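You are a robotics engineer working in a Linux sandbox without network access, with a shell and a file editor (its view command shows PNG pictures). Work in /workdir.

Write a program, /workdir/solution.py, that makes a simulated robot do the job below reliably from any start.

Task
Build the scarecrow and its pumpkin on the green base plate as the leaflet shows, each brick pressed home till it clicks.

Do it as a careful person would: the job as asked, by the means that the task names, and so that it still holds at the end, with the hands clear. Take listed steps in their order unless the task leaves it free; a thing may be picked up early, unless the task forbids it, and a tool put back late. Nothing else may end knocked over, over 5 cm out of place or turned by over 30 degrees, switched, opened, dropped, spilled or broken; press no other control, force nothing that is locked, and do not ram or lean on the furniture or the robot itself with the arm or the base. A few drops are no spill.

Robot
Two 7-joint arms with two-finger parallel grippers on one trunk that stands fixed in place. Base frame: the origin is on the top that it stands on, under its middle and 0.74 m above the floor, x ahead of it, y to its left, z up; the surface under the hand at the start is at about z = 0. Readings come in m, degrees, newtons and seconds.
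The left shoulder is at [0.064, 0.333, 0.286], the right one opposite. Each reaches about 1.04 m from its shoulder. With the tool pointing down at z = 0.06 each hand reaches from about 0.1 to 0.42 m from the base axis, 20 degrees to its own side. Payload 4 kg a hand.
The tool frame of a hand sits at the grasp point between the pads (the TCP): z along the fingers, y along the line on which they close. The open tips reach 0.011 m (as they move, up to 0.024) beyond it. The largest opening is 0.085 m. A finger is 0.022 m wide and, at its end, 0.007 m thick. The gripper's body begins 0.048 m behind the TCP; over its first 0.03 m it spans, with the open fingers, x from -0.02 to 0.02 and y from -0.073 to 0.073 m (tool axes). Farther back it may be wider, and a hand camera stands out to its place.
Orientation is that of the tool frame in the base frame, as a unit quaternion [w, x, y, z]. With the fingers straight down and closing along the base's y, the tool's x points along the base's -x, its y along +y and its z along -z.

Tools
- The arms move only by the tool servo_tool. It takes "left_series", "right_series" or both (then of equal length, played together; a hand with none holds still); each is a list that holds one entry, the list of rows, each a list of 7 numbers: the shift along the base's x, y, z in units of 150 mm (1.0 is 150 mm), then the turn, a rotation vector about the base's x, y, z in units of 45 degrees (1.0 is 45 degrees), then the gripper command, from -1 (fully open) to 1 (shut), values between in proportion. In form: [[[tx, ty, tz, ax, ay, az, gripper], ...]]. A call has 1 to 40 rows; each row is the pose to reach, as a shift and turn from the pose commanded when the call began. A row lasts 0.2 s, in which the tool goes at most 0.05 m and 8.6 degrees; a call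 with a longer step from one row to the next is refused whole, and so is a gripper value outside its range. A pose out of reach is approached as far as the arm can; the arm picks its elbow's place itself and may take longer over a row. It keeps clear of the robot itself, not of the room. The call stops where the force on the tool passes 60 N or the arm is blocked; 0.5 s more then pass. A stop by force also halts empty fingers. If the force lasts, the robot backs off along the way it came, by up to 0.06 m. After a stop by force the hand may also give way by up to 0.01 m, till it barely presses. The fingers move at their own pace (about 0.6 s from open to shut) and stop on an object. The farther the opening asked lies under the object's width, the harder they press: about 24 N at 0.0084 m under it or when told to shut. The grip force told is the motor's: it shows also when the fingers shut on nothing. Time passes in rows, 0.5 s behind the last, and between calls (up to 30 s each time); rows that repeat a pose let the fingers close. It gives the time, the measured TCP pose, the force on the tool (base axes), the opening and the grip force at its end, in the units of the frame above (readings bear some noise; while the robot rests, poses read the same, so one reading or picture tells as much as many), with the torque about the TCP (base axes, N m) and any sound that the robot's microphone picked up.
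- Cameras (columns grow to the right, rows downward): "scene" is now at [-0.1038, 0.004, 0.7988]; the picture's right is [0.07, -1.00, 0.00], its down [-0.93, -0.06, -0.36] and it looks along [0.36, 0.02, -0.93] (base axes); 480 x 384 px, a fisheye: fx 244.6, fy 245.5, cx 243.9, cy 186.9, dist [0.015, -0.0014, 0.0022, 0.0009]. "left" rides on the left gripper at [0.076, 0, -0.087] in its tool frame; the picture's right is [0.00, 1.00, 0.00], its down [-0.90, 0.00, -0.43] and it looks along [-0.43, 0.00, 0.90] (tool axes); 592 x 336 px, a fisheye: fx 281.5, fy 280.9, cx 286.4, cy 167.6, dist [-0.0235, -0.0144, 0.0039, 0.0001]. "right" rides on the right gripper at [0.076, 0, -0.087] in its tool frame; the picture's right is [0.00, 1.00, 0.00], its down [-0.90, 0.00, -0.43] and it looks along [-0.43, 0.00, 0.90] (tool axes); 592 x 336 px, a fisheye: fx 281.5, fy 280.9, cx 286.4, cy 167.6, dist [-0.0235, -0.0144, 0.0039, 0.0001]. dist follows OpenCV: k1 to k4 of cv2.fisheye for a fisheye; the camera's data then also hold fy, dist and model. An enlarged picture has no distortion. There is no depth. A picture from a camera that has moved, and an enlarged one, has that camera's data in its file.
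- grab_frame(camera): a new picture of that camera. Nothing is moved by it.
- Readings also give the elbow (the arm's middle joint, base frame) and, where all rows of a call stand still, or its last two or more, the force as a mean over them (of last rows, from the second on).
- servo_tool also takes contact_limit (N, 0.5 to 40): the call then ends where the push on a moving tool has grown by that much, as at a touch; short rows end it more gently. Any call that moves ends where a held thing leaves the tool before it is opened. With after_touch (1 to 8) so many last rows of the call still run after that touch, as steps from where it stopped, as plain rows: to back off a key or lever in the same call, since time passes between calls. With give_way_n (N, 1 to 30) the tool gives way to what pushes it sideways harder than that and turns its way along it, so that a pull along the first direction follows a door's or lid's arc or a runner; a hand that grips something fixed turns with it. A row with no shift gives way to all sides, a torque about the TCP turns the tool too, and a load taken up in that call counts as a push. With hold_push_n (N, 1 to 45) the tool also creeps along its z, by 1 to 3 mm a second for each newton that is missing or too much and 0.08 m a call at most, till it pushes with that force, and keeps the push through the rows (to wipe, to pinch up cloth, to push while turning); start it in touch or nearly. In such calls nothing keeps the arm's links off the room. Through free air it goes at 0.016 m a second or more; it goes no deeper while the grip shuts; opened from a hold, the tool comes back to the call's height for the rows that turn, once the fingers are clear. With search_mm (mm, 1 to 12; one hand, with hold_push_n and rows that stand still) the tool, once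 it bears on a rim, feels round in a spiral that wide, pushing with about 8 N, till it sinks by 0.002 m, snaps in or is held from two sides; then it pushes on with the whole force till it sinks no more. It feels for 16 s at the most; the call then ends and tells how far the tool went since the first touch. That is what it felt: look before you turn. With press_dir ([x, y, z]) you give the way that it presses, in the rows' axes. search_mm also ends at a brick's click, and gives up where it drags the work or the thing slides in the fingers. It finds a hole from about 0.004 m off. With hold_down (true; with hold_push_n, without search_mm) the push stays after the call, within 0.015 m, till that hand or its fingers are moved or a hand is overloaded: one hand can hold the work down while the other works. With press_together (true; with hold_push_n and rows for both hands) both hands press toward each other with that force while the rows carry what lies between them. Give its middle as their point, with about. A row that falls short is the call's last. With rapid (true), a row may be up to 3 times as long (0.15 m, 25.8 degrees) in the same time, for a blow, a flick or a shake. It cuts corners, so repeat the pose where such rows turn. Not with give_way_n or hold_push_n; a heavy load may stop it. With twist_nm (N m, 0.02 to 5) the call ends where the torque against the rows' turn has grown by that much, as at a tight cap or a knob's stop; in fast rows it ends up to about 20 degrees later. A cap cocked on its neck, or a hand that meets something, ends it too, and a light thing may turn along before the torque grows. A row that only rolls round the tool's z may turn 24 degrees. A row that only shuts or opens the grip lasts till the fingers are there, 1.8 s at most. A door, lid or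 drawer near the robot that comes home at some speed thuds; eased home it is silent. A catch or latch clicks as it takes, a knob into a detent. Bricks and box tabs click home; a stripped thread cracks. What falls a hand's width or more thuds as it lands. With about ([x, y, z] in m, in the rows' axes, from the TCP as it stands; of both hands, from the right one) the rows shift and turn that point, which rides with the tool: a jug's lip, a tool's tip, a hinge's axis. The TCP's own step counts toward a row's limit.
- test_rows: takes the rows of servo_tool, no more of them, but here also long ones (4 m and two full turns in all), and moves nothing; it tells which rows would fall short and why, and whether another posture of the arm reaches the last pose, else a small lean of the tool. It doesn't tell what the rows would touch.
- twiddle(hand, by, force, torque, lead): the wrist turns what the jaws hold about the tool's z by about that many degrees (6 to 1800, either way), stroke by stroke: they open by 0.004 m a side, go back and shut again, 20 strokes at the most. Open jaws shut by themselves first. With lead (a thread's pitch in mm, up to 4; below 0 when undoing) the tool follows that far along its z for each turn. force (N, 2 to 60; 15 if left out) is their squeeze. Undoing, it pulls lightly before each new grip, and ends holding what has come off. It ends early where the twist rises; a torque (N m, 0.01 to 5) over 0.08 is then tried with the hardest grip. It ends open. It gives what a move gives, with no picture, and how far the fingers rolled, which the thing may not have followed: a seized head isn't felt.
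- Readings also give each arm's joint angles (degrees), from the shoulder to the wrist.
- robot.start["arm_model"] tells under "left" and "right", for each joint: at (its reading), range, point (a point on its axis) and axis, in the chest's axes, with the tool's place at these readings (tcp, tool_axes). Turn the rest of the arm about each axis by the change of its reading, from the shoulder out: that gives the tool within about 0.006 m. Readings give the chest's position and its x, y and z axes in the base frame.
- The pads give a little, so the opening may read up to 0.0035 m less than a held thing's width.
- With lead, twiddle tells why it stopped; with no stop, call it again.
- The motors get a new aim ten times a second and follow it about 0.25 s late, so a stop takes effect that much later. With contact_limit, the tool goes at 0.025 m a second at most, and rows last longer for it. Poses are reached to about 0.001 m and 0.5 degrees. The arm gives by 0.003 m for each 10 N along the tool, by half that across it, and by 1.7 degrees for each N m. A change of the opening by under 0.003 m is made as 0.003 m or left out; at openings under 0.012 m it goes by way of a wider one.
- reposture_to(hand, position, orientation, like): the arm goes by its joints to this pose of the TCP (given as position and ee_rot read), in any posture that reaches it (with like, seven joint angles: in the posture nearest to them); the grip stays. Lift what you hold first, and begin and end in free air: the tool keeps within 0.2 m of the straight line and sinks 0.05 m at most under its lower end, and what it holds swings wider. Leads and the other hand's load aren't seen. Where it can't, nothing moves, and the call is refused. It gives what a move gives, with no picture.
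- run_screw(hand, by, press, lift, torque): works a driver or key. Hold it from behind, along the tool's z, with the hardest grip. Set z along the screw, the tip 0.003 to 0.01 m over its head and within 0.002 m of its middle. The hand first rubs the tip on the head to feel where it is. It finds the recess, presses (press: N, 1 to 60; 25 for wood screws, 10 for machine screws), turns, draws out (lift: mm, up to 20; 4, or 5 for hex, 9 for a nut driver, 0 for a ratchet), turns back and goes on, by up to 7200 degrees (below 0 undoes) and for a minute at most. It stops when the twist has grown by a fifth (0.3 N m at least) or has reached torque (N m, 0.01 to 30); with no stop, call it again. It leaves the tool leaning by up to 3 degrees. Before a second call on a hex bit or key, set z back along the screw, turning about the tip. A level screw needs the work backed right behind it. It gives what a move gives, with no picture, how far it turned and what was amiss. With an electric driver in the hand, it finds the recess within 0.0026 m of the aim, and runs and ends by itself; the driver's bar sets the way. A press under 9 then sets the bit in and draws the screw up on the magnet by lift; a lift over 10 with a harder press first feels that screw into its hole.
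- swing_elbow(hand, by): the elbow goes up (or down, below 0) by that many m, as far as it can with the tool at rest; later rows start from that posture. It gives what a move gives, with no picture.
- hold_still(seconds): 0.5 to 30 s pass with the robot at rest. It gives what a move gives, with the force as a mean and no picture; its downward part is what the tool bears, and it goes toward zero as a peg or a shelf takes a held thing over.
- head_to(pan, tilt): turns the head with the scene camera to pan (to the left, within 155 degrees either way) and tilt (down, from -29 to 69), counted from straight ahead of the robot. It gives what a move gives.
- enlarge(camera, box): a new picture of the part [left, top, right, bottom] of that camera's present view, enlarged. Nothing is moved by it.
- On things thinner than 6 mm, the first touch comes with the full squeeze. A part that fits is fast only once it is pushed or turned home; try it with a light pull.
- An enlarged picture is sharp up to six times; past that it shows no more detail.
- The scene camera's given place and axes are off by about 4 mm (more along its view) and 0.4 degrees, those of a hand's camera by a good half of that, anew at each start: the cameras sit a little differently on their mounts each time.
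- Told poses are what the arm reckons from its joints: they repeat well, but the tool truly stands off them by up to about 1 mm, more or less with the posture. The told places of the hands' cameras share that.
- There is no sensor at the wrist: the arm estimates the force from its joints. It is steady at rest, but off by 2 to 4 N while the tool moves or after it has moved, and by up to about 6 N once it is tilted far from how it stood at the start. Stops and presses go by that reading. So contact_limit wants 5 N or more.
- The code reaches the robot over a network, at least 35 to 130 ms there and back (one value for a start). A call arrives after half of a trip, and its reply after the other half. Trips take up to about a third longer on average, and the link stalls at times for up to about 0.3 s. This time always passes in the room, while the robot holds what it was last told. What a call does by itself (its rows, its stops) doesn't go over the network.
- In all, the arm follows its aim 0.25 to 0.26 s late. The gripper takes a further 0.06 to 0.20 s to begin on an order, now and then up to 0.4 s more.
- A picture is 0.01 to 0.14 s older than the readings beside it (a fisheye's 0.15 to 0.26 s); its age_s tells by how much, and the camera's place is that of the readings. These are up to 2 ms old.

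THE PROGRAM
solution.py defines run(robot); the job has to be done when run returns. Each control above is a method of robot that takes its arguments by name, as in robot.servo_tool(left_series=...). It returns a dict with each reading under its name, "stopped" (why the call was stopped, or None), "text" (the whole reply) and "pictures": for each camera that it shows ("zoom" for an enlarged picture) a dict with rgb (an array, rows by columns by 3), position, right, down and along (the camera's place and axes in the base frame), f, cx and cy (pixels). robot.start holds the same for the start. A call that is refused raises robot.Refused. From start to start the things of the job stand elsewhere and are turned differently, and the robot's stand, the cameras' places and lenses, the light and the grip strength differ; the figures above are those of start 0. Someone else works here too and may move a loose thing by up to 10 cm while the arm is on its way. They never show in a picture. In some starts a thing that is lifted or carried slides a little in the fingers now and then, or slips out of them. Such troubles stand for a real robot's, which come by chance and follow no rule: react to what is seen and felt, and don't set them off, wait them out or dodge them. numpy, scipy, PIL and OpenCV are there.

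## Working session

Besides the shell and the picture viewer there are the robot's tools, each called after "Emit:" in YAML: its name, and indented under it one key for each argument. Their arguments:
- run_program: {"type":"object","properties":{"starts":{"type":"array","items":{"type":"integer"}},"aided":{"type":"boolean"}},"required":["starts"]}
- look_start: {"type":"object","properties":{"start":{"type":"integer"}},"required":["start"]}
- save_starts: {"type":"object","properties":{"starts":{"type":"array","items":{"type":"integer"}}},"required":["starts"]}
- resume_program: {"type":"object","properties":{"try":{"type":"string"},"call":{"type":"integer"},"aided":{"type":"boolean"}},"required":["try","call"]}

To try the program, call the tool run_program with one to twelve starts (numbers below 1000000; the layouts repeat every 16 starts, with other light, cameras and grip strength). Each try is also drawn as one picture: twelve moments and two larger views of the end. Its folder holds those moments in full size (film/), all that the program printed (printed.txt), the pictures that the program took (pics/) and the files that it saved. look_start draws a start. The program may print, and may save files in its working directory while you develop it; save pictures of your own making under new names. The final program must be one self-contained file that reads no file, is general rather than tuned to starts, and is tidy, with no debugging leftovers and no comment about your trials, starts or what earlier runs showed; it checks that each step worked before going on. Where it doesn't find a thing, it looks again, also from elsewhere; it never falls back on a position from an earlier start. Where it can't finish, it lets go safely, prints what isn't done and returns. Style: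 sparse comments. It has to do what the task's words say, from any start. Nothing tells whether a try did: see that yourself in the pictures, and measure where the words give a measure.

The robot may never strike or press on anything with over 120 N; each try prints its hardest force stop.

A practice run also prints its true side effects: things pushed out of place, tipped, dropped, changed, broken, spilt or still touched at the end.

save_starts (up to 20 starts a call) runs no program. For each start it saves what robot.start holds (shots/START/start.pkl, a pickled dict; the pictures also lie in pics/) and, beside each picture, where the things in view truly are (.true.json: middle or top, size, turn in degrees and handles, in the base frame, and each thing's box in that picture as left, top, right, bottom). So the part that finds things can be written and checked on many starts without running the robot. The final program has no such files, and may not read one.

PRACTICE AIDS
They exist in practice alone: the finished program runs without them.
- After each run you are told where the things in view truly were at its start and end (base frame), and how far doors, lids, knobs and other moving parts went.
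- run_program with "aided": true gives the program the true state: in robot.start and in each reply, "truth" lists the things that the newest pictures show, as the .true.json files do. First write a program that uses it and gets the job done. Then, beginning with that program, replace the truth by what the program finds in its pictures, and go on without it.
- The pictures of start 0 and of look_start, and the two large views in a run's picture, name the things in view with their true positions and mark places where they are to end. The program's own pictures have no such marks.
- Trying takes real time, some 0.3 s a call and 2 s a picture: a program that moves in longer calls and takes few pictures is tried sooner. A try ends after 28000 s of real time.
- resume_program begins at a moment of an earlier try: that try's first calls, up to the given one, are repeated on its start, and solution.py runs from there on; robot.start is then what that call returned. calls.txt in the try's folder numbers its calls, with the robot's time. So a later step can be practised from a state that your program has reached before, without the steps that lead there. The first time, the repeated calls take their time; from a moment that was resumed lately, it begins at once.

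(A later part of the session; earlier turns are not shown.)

View /tmp/m1.png

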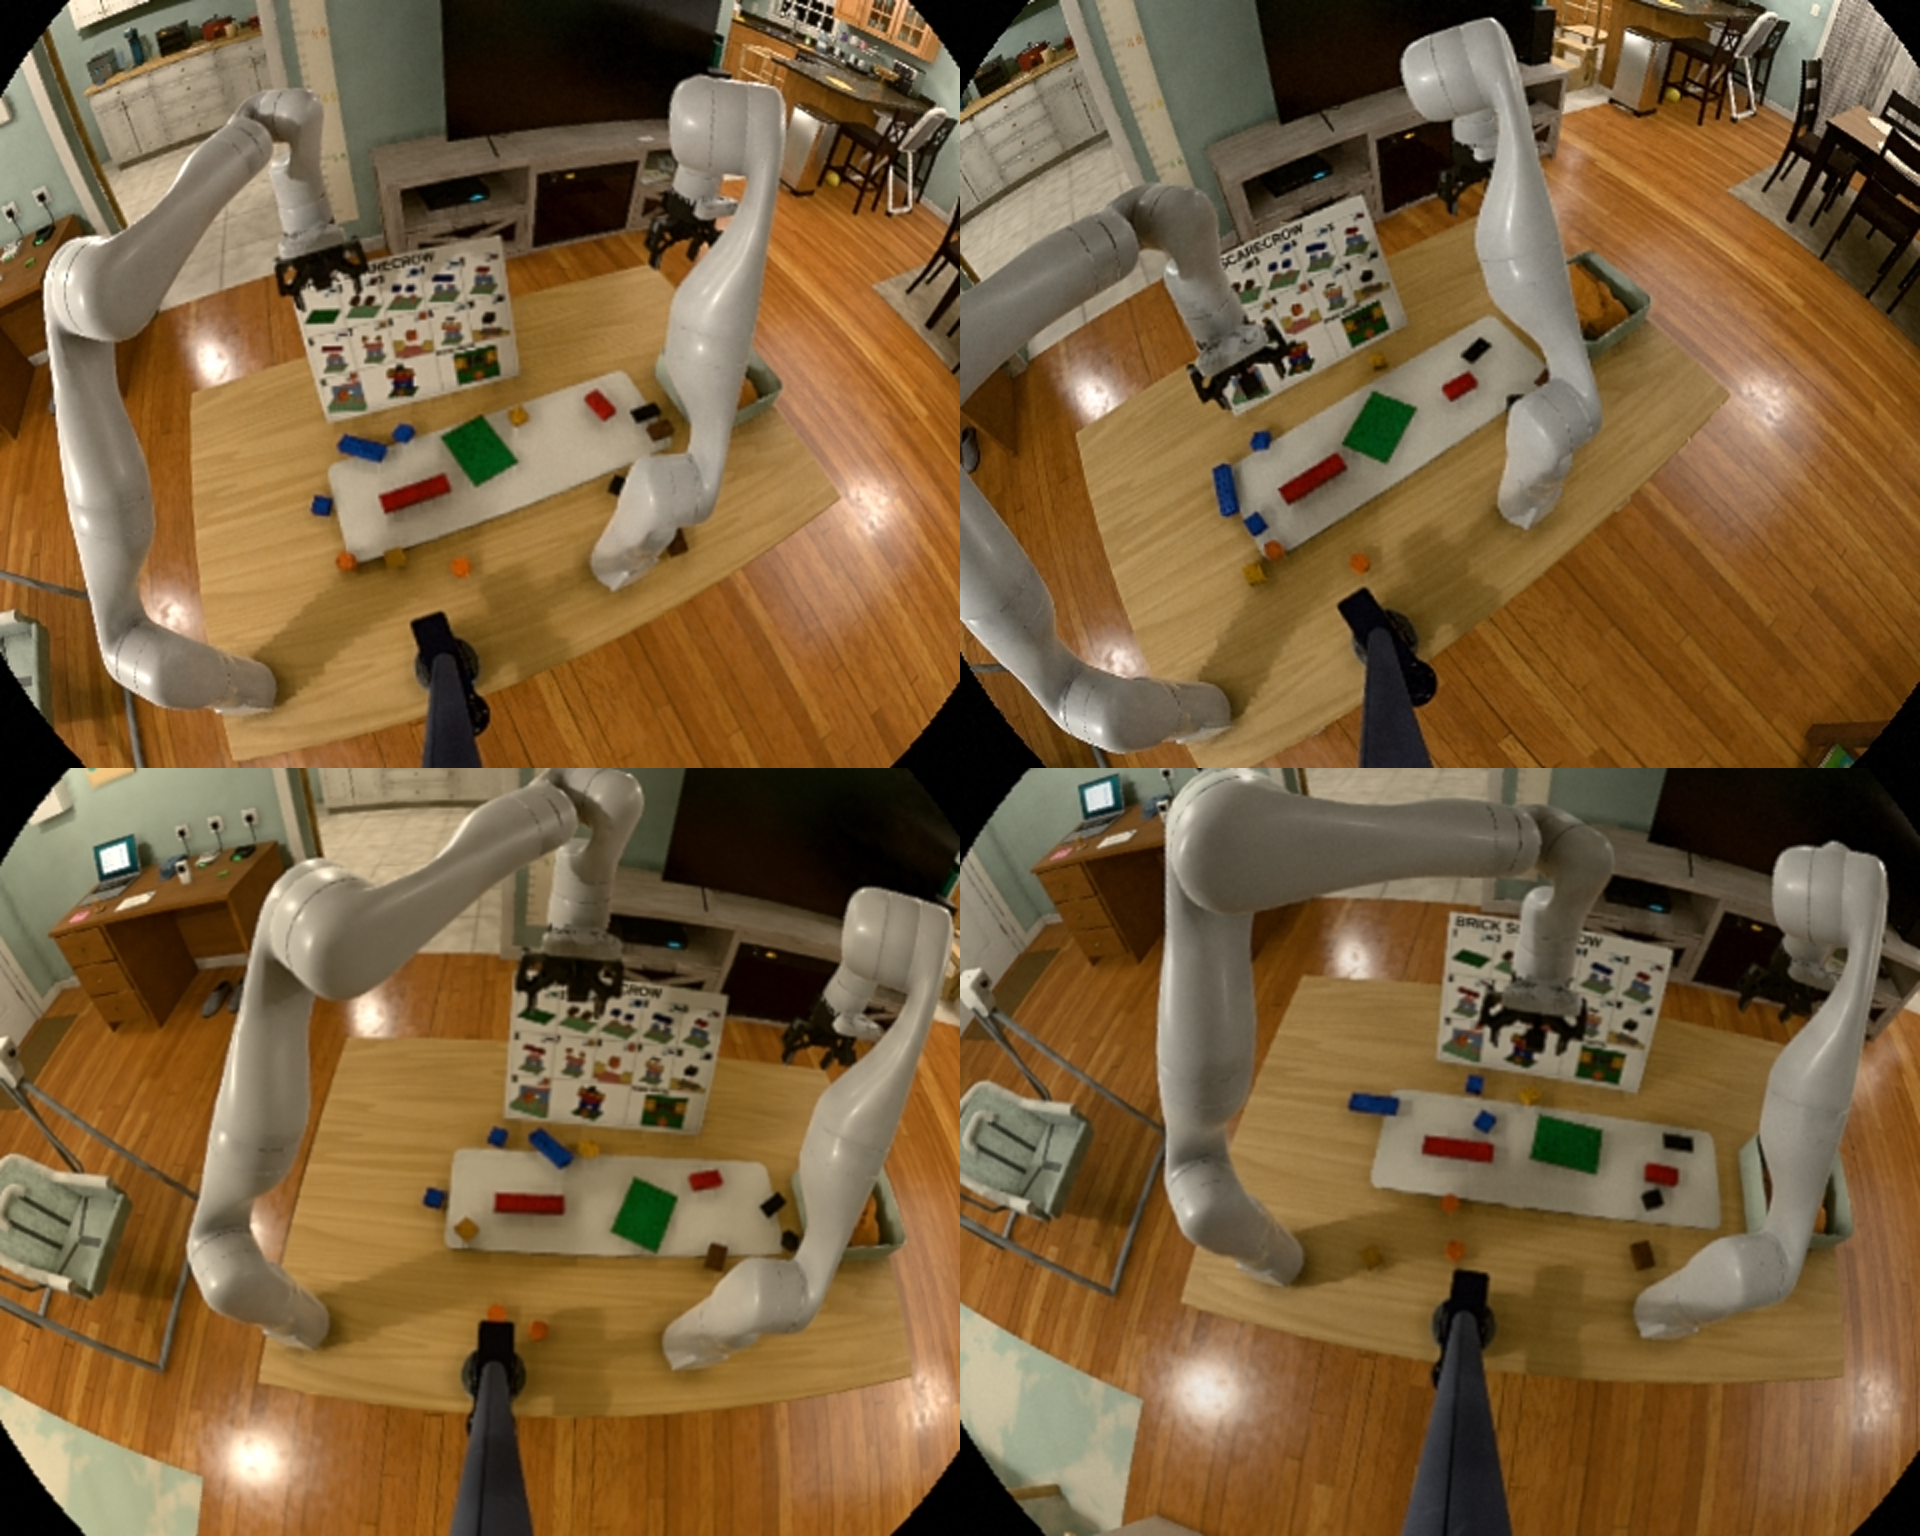

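View /tmp/m2.png

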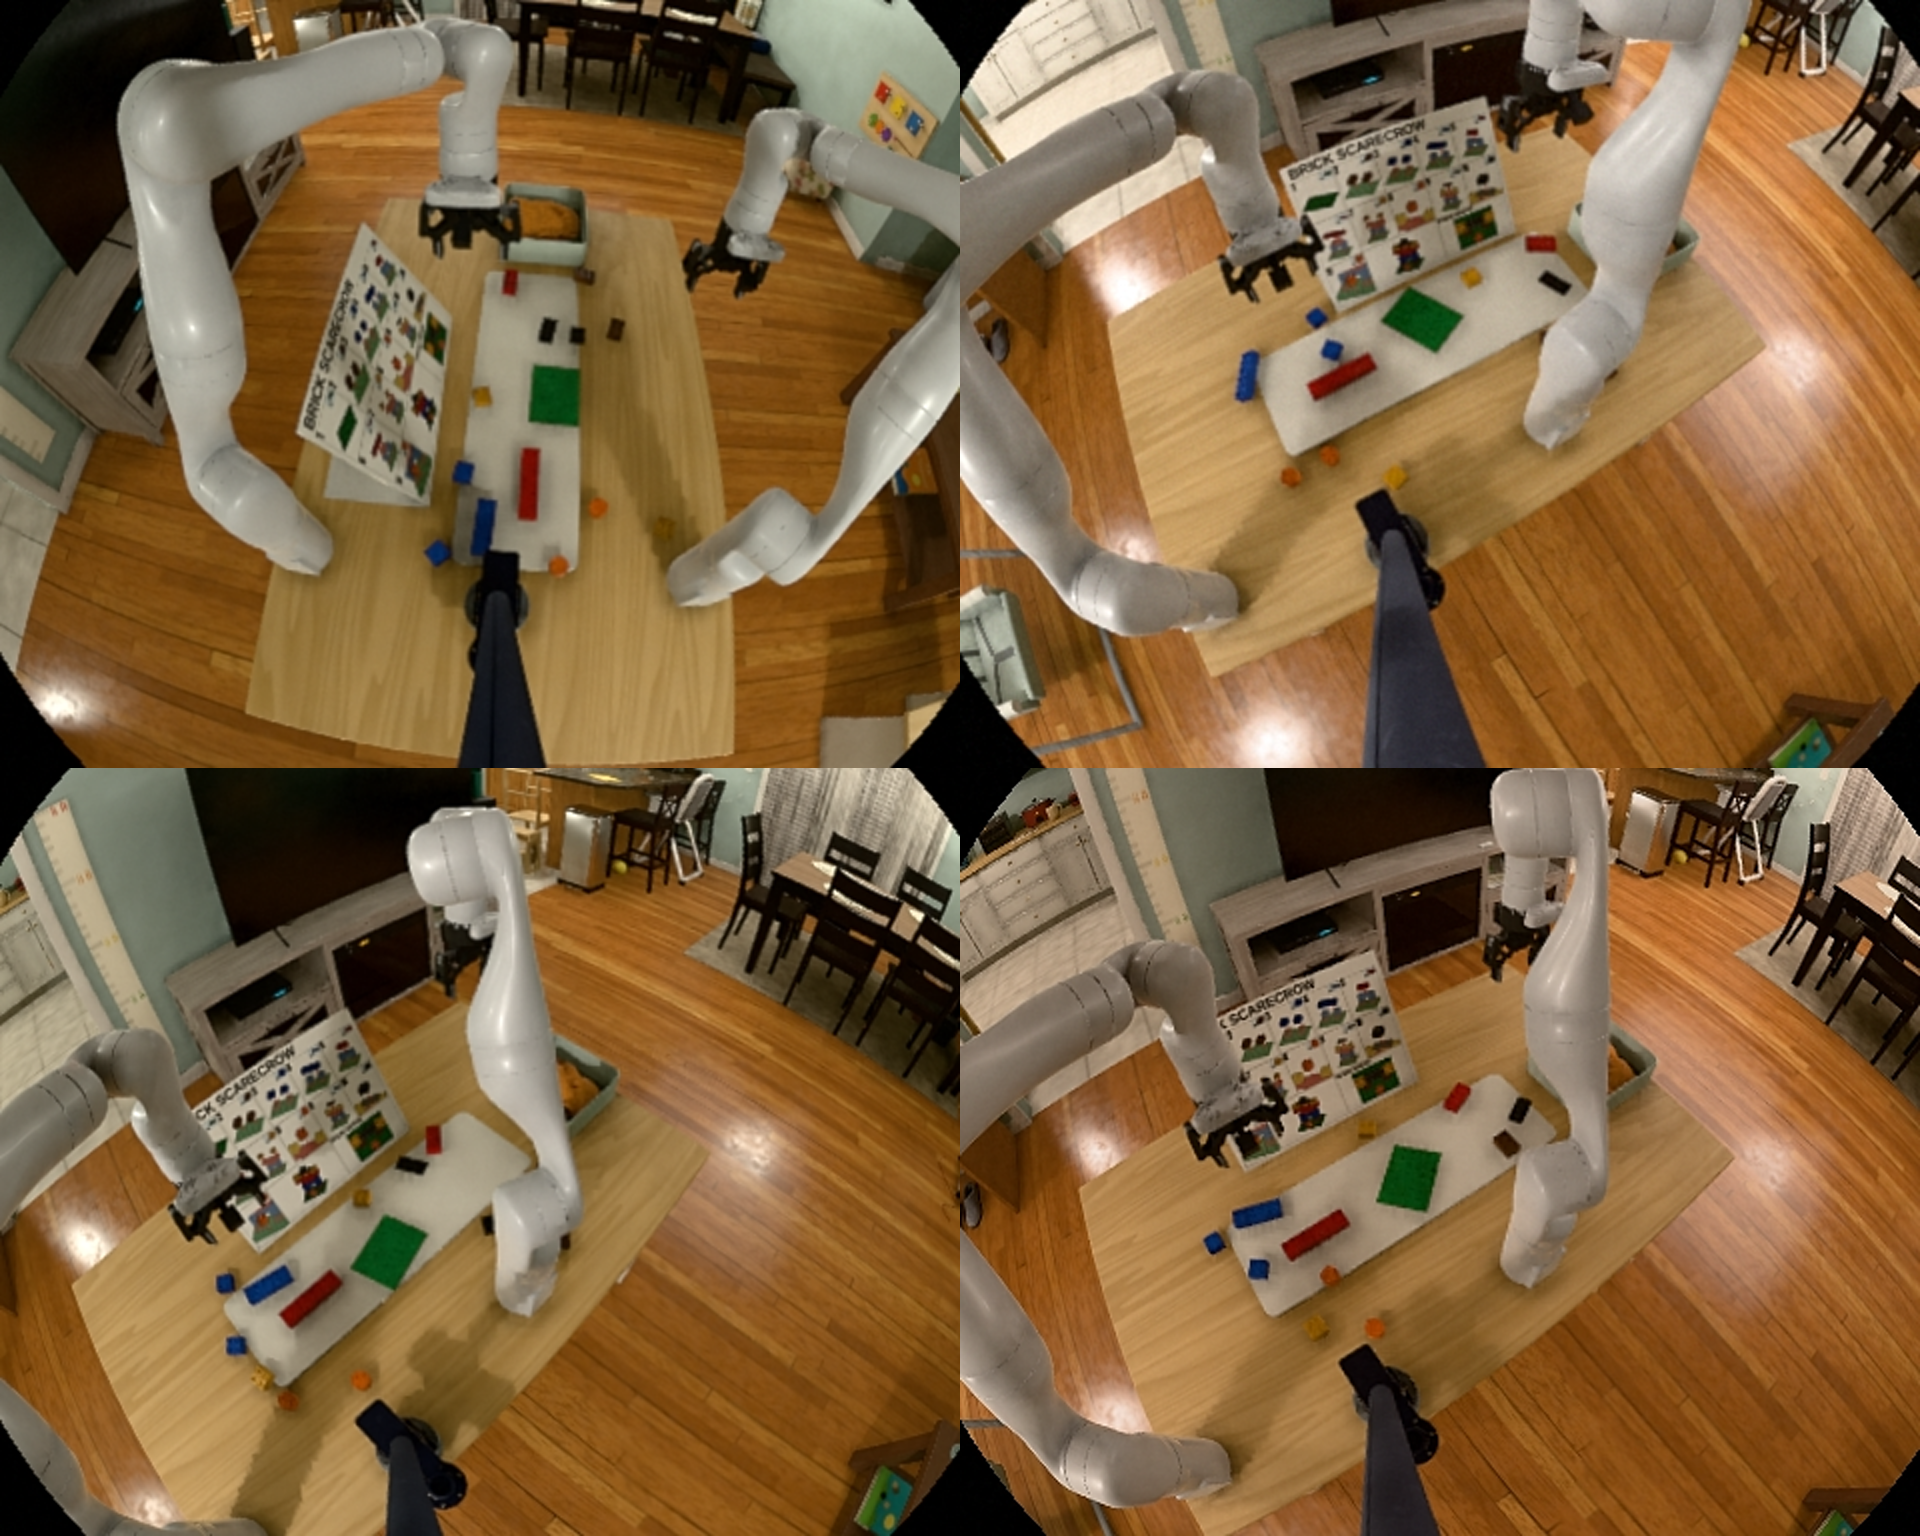

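View /tmp/m3.png

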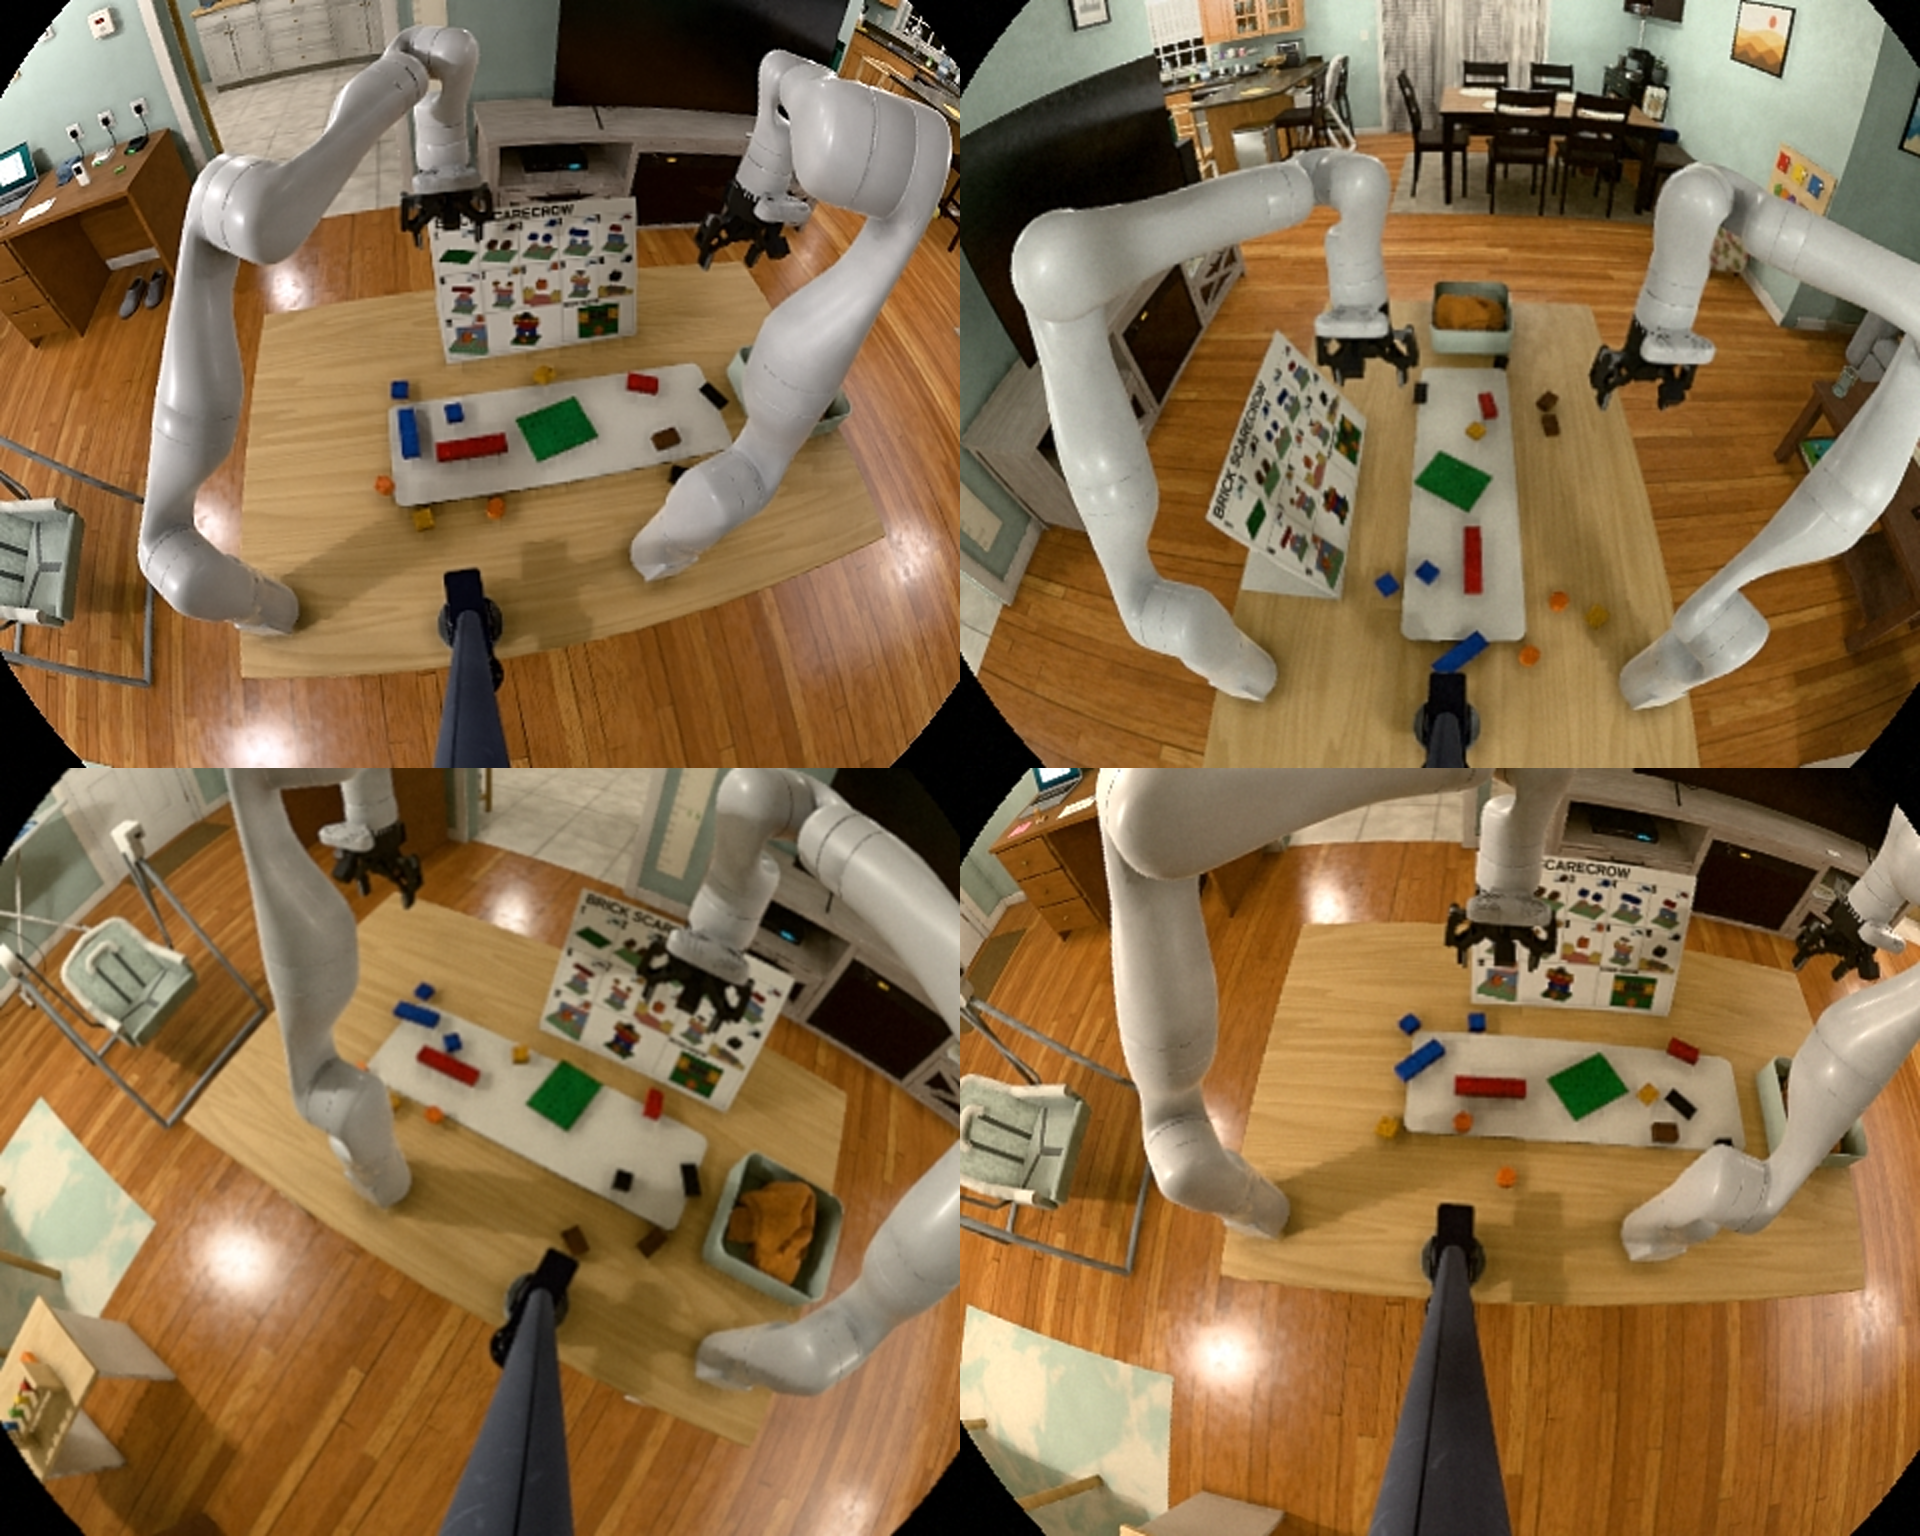

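```bash
cd /workdir; python3 -c "
import pickle
for s in range(16):
    d=pickle.load(open(f'shots/{s}/start.pkl','rb'))
    print(s,d['left_position'],d['left_ee_rot'],d['right_position'],d['right_ee_rot'],d['chest position'],d['head pan, tilt'],d['pictures']['scene']['position'],d['pictures']['scene']['f'],d['pictures']['left']['f'],d['pictures']['right']['f'])
    print('    ',d['left_joint angles'],d['right_joint angles'], d['arm_model']['left']['point'][0], d['arm_model']['right']['point'][0])
"
```

```text
0 [0.4521, -0.084, 0.3009] [0.0, 0.001, 1.0, 0.0] [0.4409, -0.5596, 0.339] [0.0, 0.001, 1.0, 0.0] [0.0002, 0.0001, 0.2858] [4.0, 68.8] [-0.1038  0.004   0.7988] 244.6 281.5 281.5
     [50.8, 37.4, 9.7, 54.6, -5.8, 88.4, 137.1] [-4.7, 20.3, 39.2, 79.4, -12.8, 84.7, -136.7] [0.06, 0.33, -0.1283] [0.06, -0.33, -0.1283]
1 [0.3746, -0.0354, 0.2727] [0.0, 0.0, 1.0, 0.0] [0.4217, -0.4641, 0.2984] [0.0, 0.0, 1.0, -0.001] [-0.0001, 0.0001, 0.2857] [-41.5, 68.8] [-0.1179 -0.0374  0.7989] 244.6 281.5 281.5
     [47.4, 25.3, -2.8, 80.2, 1.3, 74.5, 129.8] [25.4, 16.5, 60.1, 96.5, -14.7, 75.6, -142.6] [0.06, 0.33, -0.1283] [0.06, -0.33, -0.1283]
2 [0.5377, -0.0747, 0.3206] [-0.001, 0.0, 1.0, 0.001] [0.425, -0.5802, 0.3037] [0.0, 0.0, 1.0, 0.0] [-0.0, 0.0, 0.2858] [-27.8, 60.0] [-0.1005 -0.0314  0.8083] 244.6 281.5 281.5
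     [41.1, 49.6, 4.0, 27.2, -3.1, 103.4, 140.8] [-17.2, 19.4, 24.9, 84.8, -8.2, 77.6, -137.5] [0.06, 0.33, -0.1283] [0.06, -0.33, -0.1283]
3 [0.4158, 0.4569, 0.3521] [0.0, 0.001, 1.0, 0.001] [0.3734, 0.0464, 0.2755] [0.0, 0.001, 1.0, 0.001] [0.0, 0.0, 0.2858] [10.4, 60.5] [-0.0944  0.012   0.8076] 244.6 281.5 281.5
     [4.5, 9.1, 29.3, 89.1, -4.5, 82.9, -154.9] [50.3, 26.1, 0.5, 78.4, -0.3, 75.4, 130.1] [0.06, 0.33, -0.1283] [0.06, -0.33, -0.1283]
4 [0.5432, -0.0051, 0.3114] [0.0, 0.001, 1.0, 0.0] [0.4386, -0.6113, 0.2975] [0.001, -0.001, 1.0, 0.0] [0.0001, 0.0002, 0.2859] [-21.7, 50.6] [-0.0882 -0.0286  0.8202] 244.6 281.5 281.5
     [31.5, 41.0, -8.0, 46.4, 5.2, 92.9, 142.8] [-19.5, 23.8, 26.7, 80.0, -10.7, 78.6, -133.6] [0.06, 0.33, -0.1283] [0.06, -0.33, -0.1283]
5 [0.3743, -0.0394, 0.246] [0.0, 0.0, 1.0, 0.0] [0.5117, -0.5588, 0.2602] [0.0, 0.001, 1.0, 0.0] [-0.0001, 0.0002, 0.2859] [-36.4, 54.9] [-0.1013 -0.0431  0.8144] 244.6 281.5 281.5
     [38.8, 27.9, -16.8, 82.6, 8.3, 70.7, 123.5] [-3.5, 32.2, 40.4, 77.7, -20.7, 77.5, -136.2] [0.06, 0.33, -0.1283] [0.06, -0.33, -0.1283]
6 [0.4533, -0.0752, 0.3551] [0.0, 0.0, 1.0, 0.0] [0.5052, -0.5578, 0.2468] [0.0, 0.0, 1.0, -0.001] [-0.0001, -0.0, 0.2858] [3.4, 56.0] [-0.0885  0.0042  0.8131] 244.6 281.5 281.5
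     [48.2, 36.9, 6.2, 45.3, -3.8, 97.9, 136.3] [-6.8, 30.7, 33.7, 80.6, -17.1, 73.8, -138.4] [0.06, 0.33, -0.1283] [0.06, -0.33, -0.1283]
7 [0.3738, -0.0373, 0.2568] [-0.001, 0.001, 1.0, 0.0] [0.5516, -0.4756, 0.252] [0.0, 0.001, 1.0, 0.0] [0.0, 0.0, 0.2857] [8.6, 62.0] [-0.0958  0.0097  0.8059] 244.6 281.5 281.5
     [47.2, 26.1, -3.3, 82.0, 1.5, 72.0, 129.5] [11.6, 35.9, 50.6, 77.5, -27.5, 79.1, -141.3] [0.06, 0.33, -0.1283] [0.06, -0.33, -0.1283]
8 [0.4525, 0.0817, 0.3144] [0.0, -0.001, 1.0, -0.001] [0.4991, -0.3359, 0.2442] [0.0, 0.0, 1.0, 0.0] [0.0001, -0.0001, 0.2857] [5.7, 56.3] [-0.089   0.0071  0.8127] 244.6 281.5 281.5
     [25.0, 22.1, -10.7, 78.0, 4.0, 80.2, 144.3] [-40.4, 35.8, -65.6, 91.0, 33.5, 75.2, 149.9] [0.06, 0.33, -0.1283] [0.06, -0.33, -0.1283]
9 [0.375, -0.0263, 0.2463] [-0.001, 0.0, 1.0, 0.001] [0.3852, -0.4738, 0.3216] [0.0, -0.001, 1.0, 0.0] [0.0001, -0.0001, 0.2857] [-30.1, 64.5] [-0.1065 -0.0311  0.8032] 244.6 281.5 281.5
     [37.4, 26.8, -17.0, 84.4, 8.1, 70.2, 124.6] [10.5, 7.2, 39.7, 97.6, -4.7, 76.9, -149.9] [0.06, 0.33, -0.1283] [0.06, -0.33, -0.1283]
10 [0.3743, -0.0357, 0.2458] [0.0, 0.001, 1.0, 0.0] [0.4666, -0.6249, 0.2942] [0.0, 0.001, 1.0, -0.001] [0.0002, -0.0, 0.2859] [-47.1, 51.6] [-0.1081 -0.0558  0.8188] 244.6 281.5 281.5
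     [46.8, 26.5, -3.6, 83.6, 1.7, 70.0, 129.4] [-21.1, 28.1, 25.1, 73.7, -11.6, 80.6, -134.6] [0.06, 0.33, -0.1283] [0.06, -0.33, -0.1283]
11 [0.3748, -0.0286, 0.2465] [0.0, 0.001, 1.0, 0.0] [0.4511, -0.6024, 0.2578] [0.0, 0.0, 1.0, -0.001] [-0.0001, -0.0, 0.2858] [-36.2, 55.8] [-0.1019 -0.0425  0.8134] 244.6 281.5 281.5
     [37.5, 26.9, -17.1, 84.1, 8.1, 70.3, 124.4] [-21.0, 25.5, 21.4, 84.0, -9.4, 72.1, -136.6] [0.06, 0.33, -0.1283] [0.06, -0.33, -0.1283]
12 [0.5405, -0.0521, 0.3072] [0.0, 0.001, 1.0, 0.0] [0.4001, -0.4828, 0.3372] [0.0, 0.0, 1.0, 0.001] [-0.0001, -0.0001, 0.2858] [-9.0, 54.9] [-0.088  -0.0113  0.8145] 244.6 281.5 281.5
     [39.5, 45.8, 3.7, 37.4, -2.7, 97.0, 142.9] [13.1, 9.9, 45.4, 92.6, -7.3, 80.6, -146.9] [0.06, 0.33, -0.1283] [0.06, -0.33, -0.1283]
13 [0.4431, 0.1234, 0.3243] [0.0, 0.0, 1.0, 0.0] [0.3806, -0.2583, 0.3478] [0.0, 0.0, 1.0, -0.001] [-0.0002, 0.0, 0.2858] [1.4, 43.5] [-0.0766  0.002   0.8302] 244.6 281.5 281.5
     [2.2, 21.5, -38.4, 81.5, 13.3, 81.5, 139.5] [122.3, -30.2, 75.2, 98.0, 29.2, 90.4, 130.9] [0.06, 0.33, -0.1283] [0.06, -0.33, -0.1283]
14 [0.4038, 0.5121, 0.3042] [0.001, 0.001, 1.0, 0.0] [0.3763, 0.0074, 0.3304] [0.0, 0.001, 1.0, 0.001] [-0.0001, 0.0, 0.2858] [29.7, 65.0] [-0.1068  0.0304  0.8027] 244.6 281.5 281.5
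     [-1.6, 12.5, 33.3, 94.6, -7.1, 74.9, -143.7] [47.3, 20.8, 1.0, 76.3, -0.4, 82.8, 133.6] [0.06, 0.33, -0.1283] [0.06, -0.33, -0.1283]
15 [0.3746, -0.0384, 0.28] [0.0, 0.0, 1.0, 0.0] [0.4405, -0.5879, 0.308] [0.0, 0.0, 1.0, 0.0] [0.0, 0.0, 0.2857] [3.5, 68.8] [-0.1037  0.0034  0.7988] 244.6 281.5 281.5
     [53.0, 25.1, 5.7, 79.1, -2.5, 75.9, 132.8] [-19.2, 21.5, 22.5, 80.7, -8.2, 79.4, -138.2] [0.06, 0.33, -0.1283] [0.06, -0.33, -0.1283]
```

```bash
mkdir -p /workdir/dev; cd /workdir; cat > dev/probe_lib.py <<'EOF'
import numpy as np, cv2, pickle, time
from scipy.spatial.transform import Rotation as Rot
def q2R(q): return Rot.from_quat([q[1],q[2],q[3],q[0]]).as_matrix()
def R2q(R):
    x,y,z,w=Rot.from_matrix(R).as_quat(); return [w,x,y,z]
def Rz(a): return Rot.from_euler('z',a,degrees=True).as_matrix()
DOWN=np.diag([-1.,1,-1])
class P:
    def __init__(s,robot):
        s.r=robot; s.last=robot.start
        s.cmd={h:(np.array(s.last[h+'_position']),q2R(s.last[h+'_ee_rot'])) for h in('left','right')}
        s.g={'left':-1,'right':-1}
    def rows(s,h,p,R,g=None,v=0.04,w=8,hold=1):
        p0,R0=s.cmd[h]; g=s.g[h] if g is None else g
        d=np.array(p)-p0; rv=Rot.from_matrix(R@R0.T).as_rotvec(degrees=True)
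        n=int(max(1,np.ceil(np.linalg.norm(d)/v),np.ceil(np.linalg.norm(rv)/w)))
        rows=[[*(d*k/n/0.15),*(rv*k/n/45),g] for k in list(range(1,n+1))+[n]*hold]
        return [[float(x) for x in r] for r in rows]
    def go(s,h,p,R,g=None,v=0.04,w=8,hold=1,**kw):
        rows=s.rows(h,p,R,g,v,w,hold)
        s.last=s.r.servo_tool(**{h+'_series':[rows]},**kw)
        s.cmd[h]=(np.array(p,float),R)
        if g is not None: s.g[h]=g
        if s.last['stopped'] or kw: s.sync(h)
        return s.last
    def sync(s,h):
        s.cmd[h]=(np.array(s.last[h+'_position']),q2R(s.last[h+'_ee_rot']))
EOF
cat dev/probe_lib.py > solution.py; cat >> solution.py <<'EOF'
def show(r):
    print({k:(v if k not in('pictures','truth') else list(v) if k=='pictures' else len(v)) for k,v in r.items()})
    for c,p in r.get('pictures',{}).items(): print(c,{a:(b.shape if a=='rgb' else b) for a,b in p.items()})
def run(robot):
    p=P(robot)
    print([a for a in dir(robot) if not a.startswith('_')])
    R=Rot.from_euler('y',-30,degrees=True).as_matrix()@DOWN
    r=p.go('left',[0.33,-0.2,0.27],R); show(r)
    r=robot.grab_frame(camera='left'); show(r)
    for box in ([100,0,490,336],[130,30,300,170],[290,30,460,170],[130,140,300,280],[290,140,460,280]):
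        r=robot.enlarge(camera='left',box=box); show(r)
    r=robot.test_rows(left_series=[[[0,0,-1,0,0,0,-1],[0,-4,-1,0,0,0,-1]]]); show(r)
    r=robot.head_to(pan=0,tilt=60); show(r)
    r=robot.enlarge(camera='scene',box=[200,150,360,260]); show(r)
    r=robot.hold_still(seconds=0.5); show(r)
EOF
```

```text
(no output)
```

Emit:
run_program:
  starts: [6]
  aided: true

```text
start 6: the program ran to its end; ended at 5 s after 11 calls; force stops 0; side effects: none; picture: runs/002_start6/film.png
truly, at the start (base frame, m): green base plate middle [0.302, -0.267, 0.014], turned -25.0 degrees; brown two-by-three brick middle [0.137, -0.464, 0.012], turned -155.0 degrees; brown two-by-three brick middle [0.213, -0.397, 0.019], turned 163.0 degrees; blue two-by-two brick middle [0.458, 0.016, 0.012], turned -106.0 degrees; blue two-by-two brick middle [0.315, 0.128, 0.012], turned 167.0 degrees; blue two-by-six brick middle [0.433, -0.087, 0.02], turned -140.0 degrees; red two-by-four brick middle [0.375, -0.401, 0.021], turned 101.0 degrees; red two-by-eight brick middle [0.31, -0.048, 0.021], turned 90.0 degrees; yellow two-by-two brick middle [0.437, -0.163, 0.019], turned 15.0 degrees; yellow two-by-two brick middle [0.253, 0.062, 0.021], turned 48.0 degrees; orange round brick middle [0.081, -0.069, 0.012], turned -104.0 degrees; black two-by-four building plate middle [0.327, -0.553, 0.014], turned -57.0 degrees; black two-by-two brick middle [0.246, -0.573, 0.017], turned 155.0 degrees; orange round brick middle [0.105, 0.001, 0.012], turned 153.0 degrees; scarecrow leaflet middle [0.598, -0.208, 0.133], turned -92.0 degrees; orange t-shirt middle [0.317, -0.742, 0.033], its own corners (two of the hem, then the upper outer ends) [[0.262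, -0.773, 0.006], [0.273, -0.707, 0.006], [0.298, -0.658, 0.008], [0.345, -0.766, 0.005]], the middle of its top edge [0.317, -0.68, 0.031], 21% lying open
truly, at the end (base frame, m): green base plate middle [0.302, -0.267, 0.014], turned -25.0 degrees; brown two-by-three brick middle [0.137, -0.464, 0.012], turned -155.0 degrees; brown two-by-three brick middle [0.213, -0.397, 0.019], turned 163.0 degrees; blue two-by-two brick middle [0.458, 0.016, 0.012], turned -106.0 degrees; blue two-by-two brick middle [0.315, 0.128, 0.012], turned 167.0 degrees; blue two-by-six brick middle [0.433, -0.087, 0.02], turned -140.0 degrees; red two-by-four brick middle [0.375, -0.401, 0.021], turned 101.0 degrees; red two-by-eight brick middle [0.31, -0.048, 0.021], turned 90.0 degrees; yellow two-by-two brick middle [0.437, -0.163, 0.019], turned 15.0 degrees; yellow two-by-two brick middle [0.253, 0.062, 0.021], turned 48.0 degrees; orange round brick middle [0.081, -0.069, 0.012], turned -104.0 degrees; black two-by-four building plate middle [0.327, -0.553, 0.014], turned -57.0 degrees; black two-by-two brick middle [0.246, -0.573, 0.017], turned 155.0 degrees; orange round brick middle [0.105, 0.001, 0.012], turned 153.0 degrees; brick play board middle [0.325, -0.23, 0.005], turned -90.0 degrees; scarecrow leaflet middle [0.598, -0.208, 0.133], turned -92.0 degrees
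'right_joint angles': [-6.8, 30.7, 33.7, 80.6, -17.1, 73.8, -138.4], 'right_elbow': [0.276, -0.3618, 0.6461], 'chest position': [-0.0001, -0.0, 0.2858], 'chest axes': [[1.0, 0.0, 0.0], [0.0, 1.0, 0.0], [0.0, 0.0, 1.0]], 'head pan, tilt': [0.0, 60.0], 'truth': 16, 'pictures': []}
{'stopped': None, 'text': '2.74 times; it has an f, cx and cy of its own', '2.74 times; it has an f, cx and cy of its own': '', 'truth': 16, 'pictures': ['zoom']}
zoom {'position': array([-0.0928,  0.    ,  0.8083]), 'right': array([ 2.e-04, -1.e+00,  0.e+00]), 'down': array([-8.662e-01, -2.000e-04, -4.996e-01]), 'along': array([ 4.996e-01,  1.000e-04, -8.662e-01]), 'f': 671.0, 'cx': 125.0, 'cy': 183.4, 'age_s': 0.228, 'rgb': (480, 480, 3)}
{'stopped': None, 'text': 'time: 4.8\nleft_position: [0.3298, -0.2002, 0.2704]\nleft_ee_rot: [0.259, 0.002, 0.966, 0.0]\nleft_wrist_force: [-0.6, 0.1, -0.2]\nleft_mean force: [-0.62, 0.1, -0.19]\nleft_wrist_torque: [0.13, -0.2, -0.1]\nleft_width: 0.0851\nleft_grasp_force: 0.1\nleft_joint angles: [84.9, 35.1, 13.2, 72.4, 23.3, 66.5, 97.5]\nleft_elbow: [0.087, 0.0881, 0.6289]\nright_position: [0.5052, -0.5578, 0.2467]\nright_ee_rot: [0.0, 0.0, 1.0, -0.001]\nright_wrist_force: [-0.2, 0.1, -0.1]\nright_mean force: [-0.16, 0.07, -0.12]\nright_wrist_torque: [0.01, -0.02, 0.0]\nright_width: 0.0851\nright_grasp_force: 0.0\nright_joint angles: [-6.8, 30.7, 33.7, 80.6, -17.1, 73.8, -138.4]\nright_elbow: [0.276, -0.3618, 0.6461]\nchest position: [-0.0001, -0.0, 0.2858]\nchest axes: [[1.0, 0.0, 0.0], [0.0, 1.0, 0.0], [0.0, 0.0, 1.0]]\nhead pan, tilt: [0.0, 60.0]', 'time': 4.8, 'left_position': [0.3298, -0.2002, 0.2704], 'left_ee_rot': [0.259, 0.002, 0.966, 0.0], 'left_wrist_force': [-0.6, 0.1, -0.2], 'left_mean force': [-0.62, 0.1, -0.19], 'left_wrist_torque': [0.13, -0.2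, -0.1], 'left_width': 0.0851, 'left_grasp_force': 0.1, 'left_joint angles': [84.9, 35.1, 13.2, 72.4, 23.3, 66.5, 97.5], 'left_elbow': [0.087, 0.0881, 0.6289], 'right_position': [0.5052, -0.5578, 0.2467], 'right_ee_rot': [0.0, 0.0, 1.0, -0.001], 'right_wrist_force': [-0.2, 0.1, -0.1], 'right_mean force': [-0.16, 0.07, -0.12], 'right_wrist_torque': [0.01, -0.02, 0.0], 'right_width': 0.0851, 'right_grasp_force': 0.0, 'right_joint angles': [-6.8, 30.7, 33.7, 80.6, -17.1, 73.8, -138.4], 'right_elbow': [0.276, -0.3618, 0.6461], 'chest position': [-0.0001, -0.0, 0.2858], 'chest axes': [[1.0, 0.0, 0.0], [0.0, 1.0, 0.0], [0.0, 0.0, 1.0]], 'head pan, tilt': [0.0, 60.0], 'truth': 16, 'pictures': []}
```

```bash
cd /workdir; ls runs/002_start6 runs/002_start6/*/; cat runs/002_start6/calls.txt | cut -c1-200; grep -v "^{'stopped': None, 'text': 'time" runs/002_start6/printed.txt | cut -c1-700; grep "^{'stopped': None, 'text': 'time" runs/002_start6/printed.txt | head -1 | tail -c 300
```

```text
runs/002_start6:
calls.txt
film
film.png
pics
printed.txt
solution.py

runs/002_start6/film/:
00_0s.png
01_0s.png
02_0s.png
03_0s.png
04_0s.png
05_0s.png
06_5s.png
07_5s.png
08_5s.png
09_5s.png
10_5s.png
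11_5s.png

runs/002_start6/pics/:
000_left.json
000_left.png
000_right.json
000_right.png
000_scene.json
000_scene.png
002_left.json
002_left.png
003_zoom.json
003_zoom.png
004_zoom.json
004_zoom.png
005_zoom.json
005_zoom.png
006_zoom.json
006_zoom.png
007_zoom.json
007_zoom.png
010_zoom.json
010_zoom.png
1 1.9 s servo_tool
2 2.0 s grab_frame
3 2.1 s enlarge
4 2.2 s enlarge
5 2.3 s enlarge
6 2.4 s enlarge
7 2.5 s enlarge
8 2.5 s test_rows
9 3.7 s head_to
10 3.8 s enlarge
11 4.8 s hold_still
['Refused', 'start']
{'stopped': None, 'text': "time: 1.9\nleft_position: [0.3295, -0.2004, 0.2703]\nleft_ee_rot: [0.259, 0.002, 0.966, 0.0]\nleft_wrist_force: [-0.6, 0.1, -0.2]\nleft_wrist_torque: [0.13, -0.2, -0.11]\nleft_width: 0.0851\nleft_grasp_force: 0.0\nleft_joint angles: [84.9, 35.1, 13.2, 72.4, 23.3, 66.5, 97.5]\nleft_elbow: [0.087, 0.0881, 0.6289]\nright_position: [0.5051, -0.5579, 0.2467]\nright_ee_rot: [0.0, 0.0, 1.0, -0.001]\nright_wrist_force: [-0.1, 0.1, -0.1]\nright_wrist_torque: [0.01, -0.01, 0.0]\nright_width: 0.0851\nright_grasp_force: 0.0\nright_joint angles: [-6.8, 30.7, 33.7, 80.6, -17.1, 73.8, -138.4]\nright_elbow: [0.276, -0.3618, 0.6461]\nleft joints allow a turn about the tool's z of: 
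{'stopped': None, 'text': 'taken', 'taken': '', 'truth': 16, 'pictures': ['left']}
left {'position': array([ 0.2201, -0.1994,  0.3076]), 'right': array([4.1e-03, 1.0e+00, 3.0e-04]), 'down': array([ 0.5664, -0.0026,  0.8241]), 'along': array([ 0.8241, -0.0032, -0.5664]), 'f': 281.5, 'cx': 286.4, 'cy': 167.6, 'fy': 280.9, 'dist': array([-0.0235, -0.0144,  0.0039,  0.0001]), 'model': 'fisheye', 'age_s': 0.229, 'rgb': (336, 592, 3)}
{'stopped': None, 'text': '1.00 times; it has an f, cx and cy of its own', '1.00 times; it has an f, cx and cy of its own': '', 'truth': 16, 'pictures': ['zoom']}
zoom {'position': array([ 0.2202, -0.1993,  0.3076]), 'right': array([4.e-03, 1.e+00, 3.e-04]), 'down': array([ 0.5666, -0.0025,  0.824 ]), 'along': array([ 0.824 , -0.0031, -0.5666]), 'f': 282.7, 'cx': 274.2, 'cy': 294.9, 'age_s': 0.252, 'rgb': (592, 592, 3)}
{'stopped': None, 'text': '2.78 times; it has an f, cx and cy of its own', '2.78 times; it has an f, cx and cy of its own': '', 'truth': 16, 'pictures': ['zoom']}
zoom {'position': array([ 0.2202, -0.1993,  0.3077]), 'right': array([3.9e-03, 1.0e+00, 2.0e-04]), 'down': array([ 0.5667, -0.0024,  0.8239]), 'along': array([ 0.8239, -0.0031, -0.5667]), 'f': 782.2, 'cx': 550.3, 'cy': 534.8, 'age_s': 0.242, 'rgb': (592, 592, 3)}
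{'stopped': None, 'text': '2.63 times; it has an f, cx and cy of its own', '2.63 times; it has an f, cx and cy of its own': '', 'truth': 16, 'pictures': ['zoom']}
zoom {'position': array([ 0.2203, -0.1993,  0.3077]), 'right': array([3.9e-03, 1.0e+00, 2.0e-04]), 'down': array([ 0.5667, -0.0024,  0.8239]), 'along': array([ 0.8239, -0.0031, -0.5667]), 'f': 740.6, 'cx': -9.5, 'cy': 531.0, 'age_s': 0.232, 'rgb': (592, 592, 3)}
{'stopped': None, 'text': '2.89 times; it has an f, cx and cy of its own', '2.89 times; it has an f, cx and cy of its own': '', 'truth': 16, 'pictures': ['zoom']}
zoom {'position': array([ 0.2203, -0.1993,  0.3077]), 'right': array([3.8e-03, 1.0e+00, 1.0e-04]), 'down': array([ 0.5668, -0.0023,  0.8239]), 'along': array([ 0.8239, -0.0031, -0.5668]), 'f': 814.4, 'cx': 550.2, 'cy': 143.0, 'age_s': 0.231, 'rgb': (592, 592, 3)}
{'stopped': None, 'text': '2.75 times; it has an f, cx and cy of its own', '2.75 times; it has an f, cx and cy of its own': '', 'truth': 16, 'pictures': ['zoom']}
zoom {'position': array([ 0.2203, -0.1993,  0.3078]), 'right': array([3.8e-03, 1.0e+00, 1.0e-04]), 'down': array([ 0.5668, -0.0023,  0.8239]), 'along': array([ 0.8239, -0.0031, -0.5668]), 'f': 773.8, 'cx': -10.2, 'cy': 145.0, 'age_s': 0.254, 'rgb': (592, 592, 3)}
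{'stopped': None, 'text': 'left hand would fall short: row 2 (row 2: the arm would meet the other arm; short by 0.506 m and 0.0 degrees; no clear posture reaches the last pose from here)', 'left hand would fall short': 'row 2 (row 2: the arm would meet the other arm; short by 0.506 m and 0.0 degrees; no clear posture reaches the last pose from here)', 'truth': 16, 'pictures': []}
{'stopped': None, 'text': '2.74 times; it has an f, cx and cy of its own', '2.74 times; it has an f, cx and cy of its own': '', 'truth': 16, 'pictures': ['zoom']}
zoom {'position': array([-0.0928,  0.    ,  0.8083]), 'right': array([ 2.e-04, -1.e+00,  0.e+00]), 'down': array([-8.662e-01, -2.000e-04, -4.996e-01]), 'along': array([ 4.996e-01,  1.000e-04, -8.662e-01]), 'f': 671.0, 'cx': 125.0, 'cy': 183.4, 'age_s': 0.228, 'rgb': (480, 480, 3)}
_grasp_force': 0.1, 'right_joint angles': [-6.8, 30.7, 33.7, 80.6, -17.1, 73.8, -138.4], 'right_elbow': [0.276, -0.3618, 0.6461], 'chest position': [-0.0001, -0.0, 0.2858], 'chest axes': [[1.0, 0.0, 0.0], [0.0, 1.0, 0.0], [0.0, 0.0, 1.0]], 'head pan, tilt': [0.0, 60.0], 'truth': 16, 'pictures': []}
```

```bash
cd /workdir; python3 -c "
import cv2, numpy as np
d='runs/002_start6/pics/'
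ims=[cv2.resize(cv2.imread(d+f'00{i}_zoom.png'),None,fx=1.5,fy=1.5,interpolation=cv2.INTER_CUBIC) for i in (4,5,6,7)]
cv2.imwrite('/tmp/a.png',np.vstack([np.hstack(ims[:2]),np.hstack(ims[2:])]))
"; grep -o "left joints allow[^\\]*" runs/002_start6/printed.txt | head -2
```

```text
left joints allow a turn about the tool's z of: [90.0, -200.0]
left joints allow a turn about the tool's z of": [90.0, -200.0], 'chest position': [-0.0001, -0.0, 0.2858], 'chest axes': [[1.0, 0.0, 0.0], [0.0, 1.0, 0.0], [0.0, 0.0, 1.0]], 'head pan, tilt': [3.4, 56.0], 'truth': 16, 'pictures': []}
```

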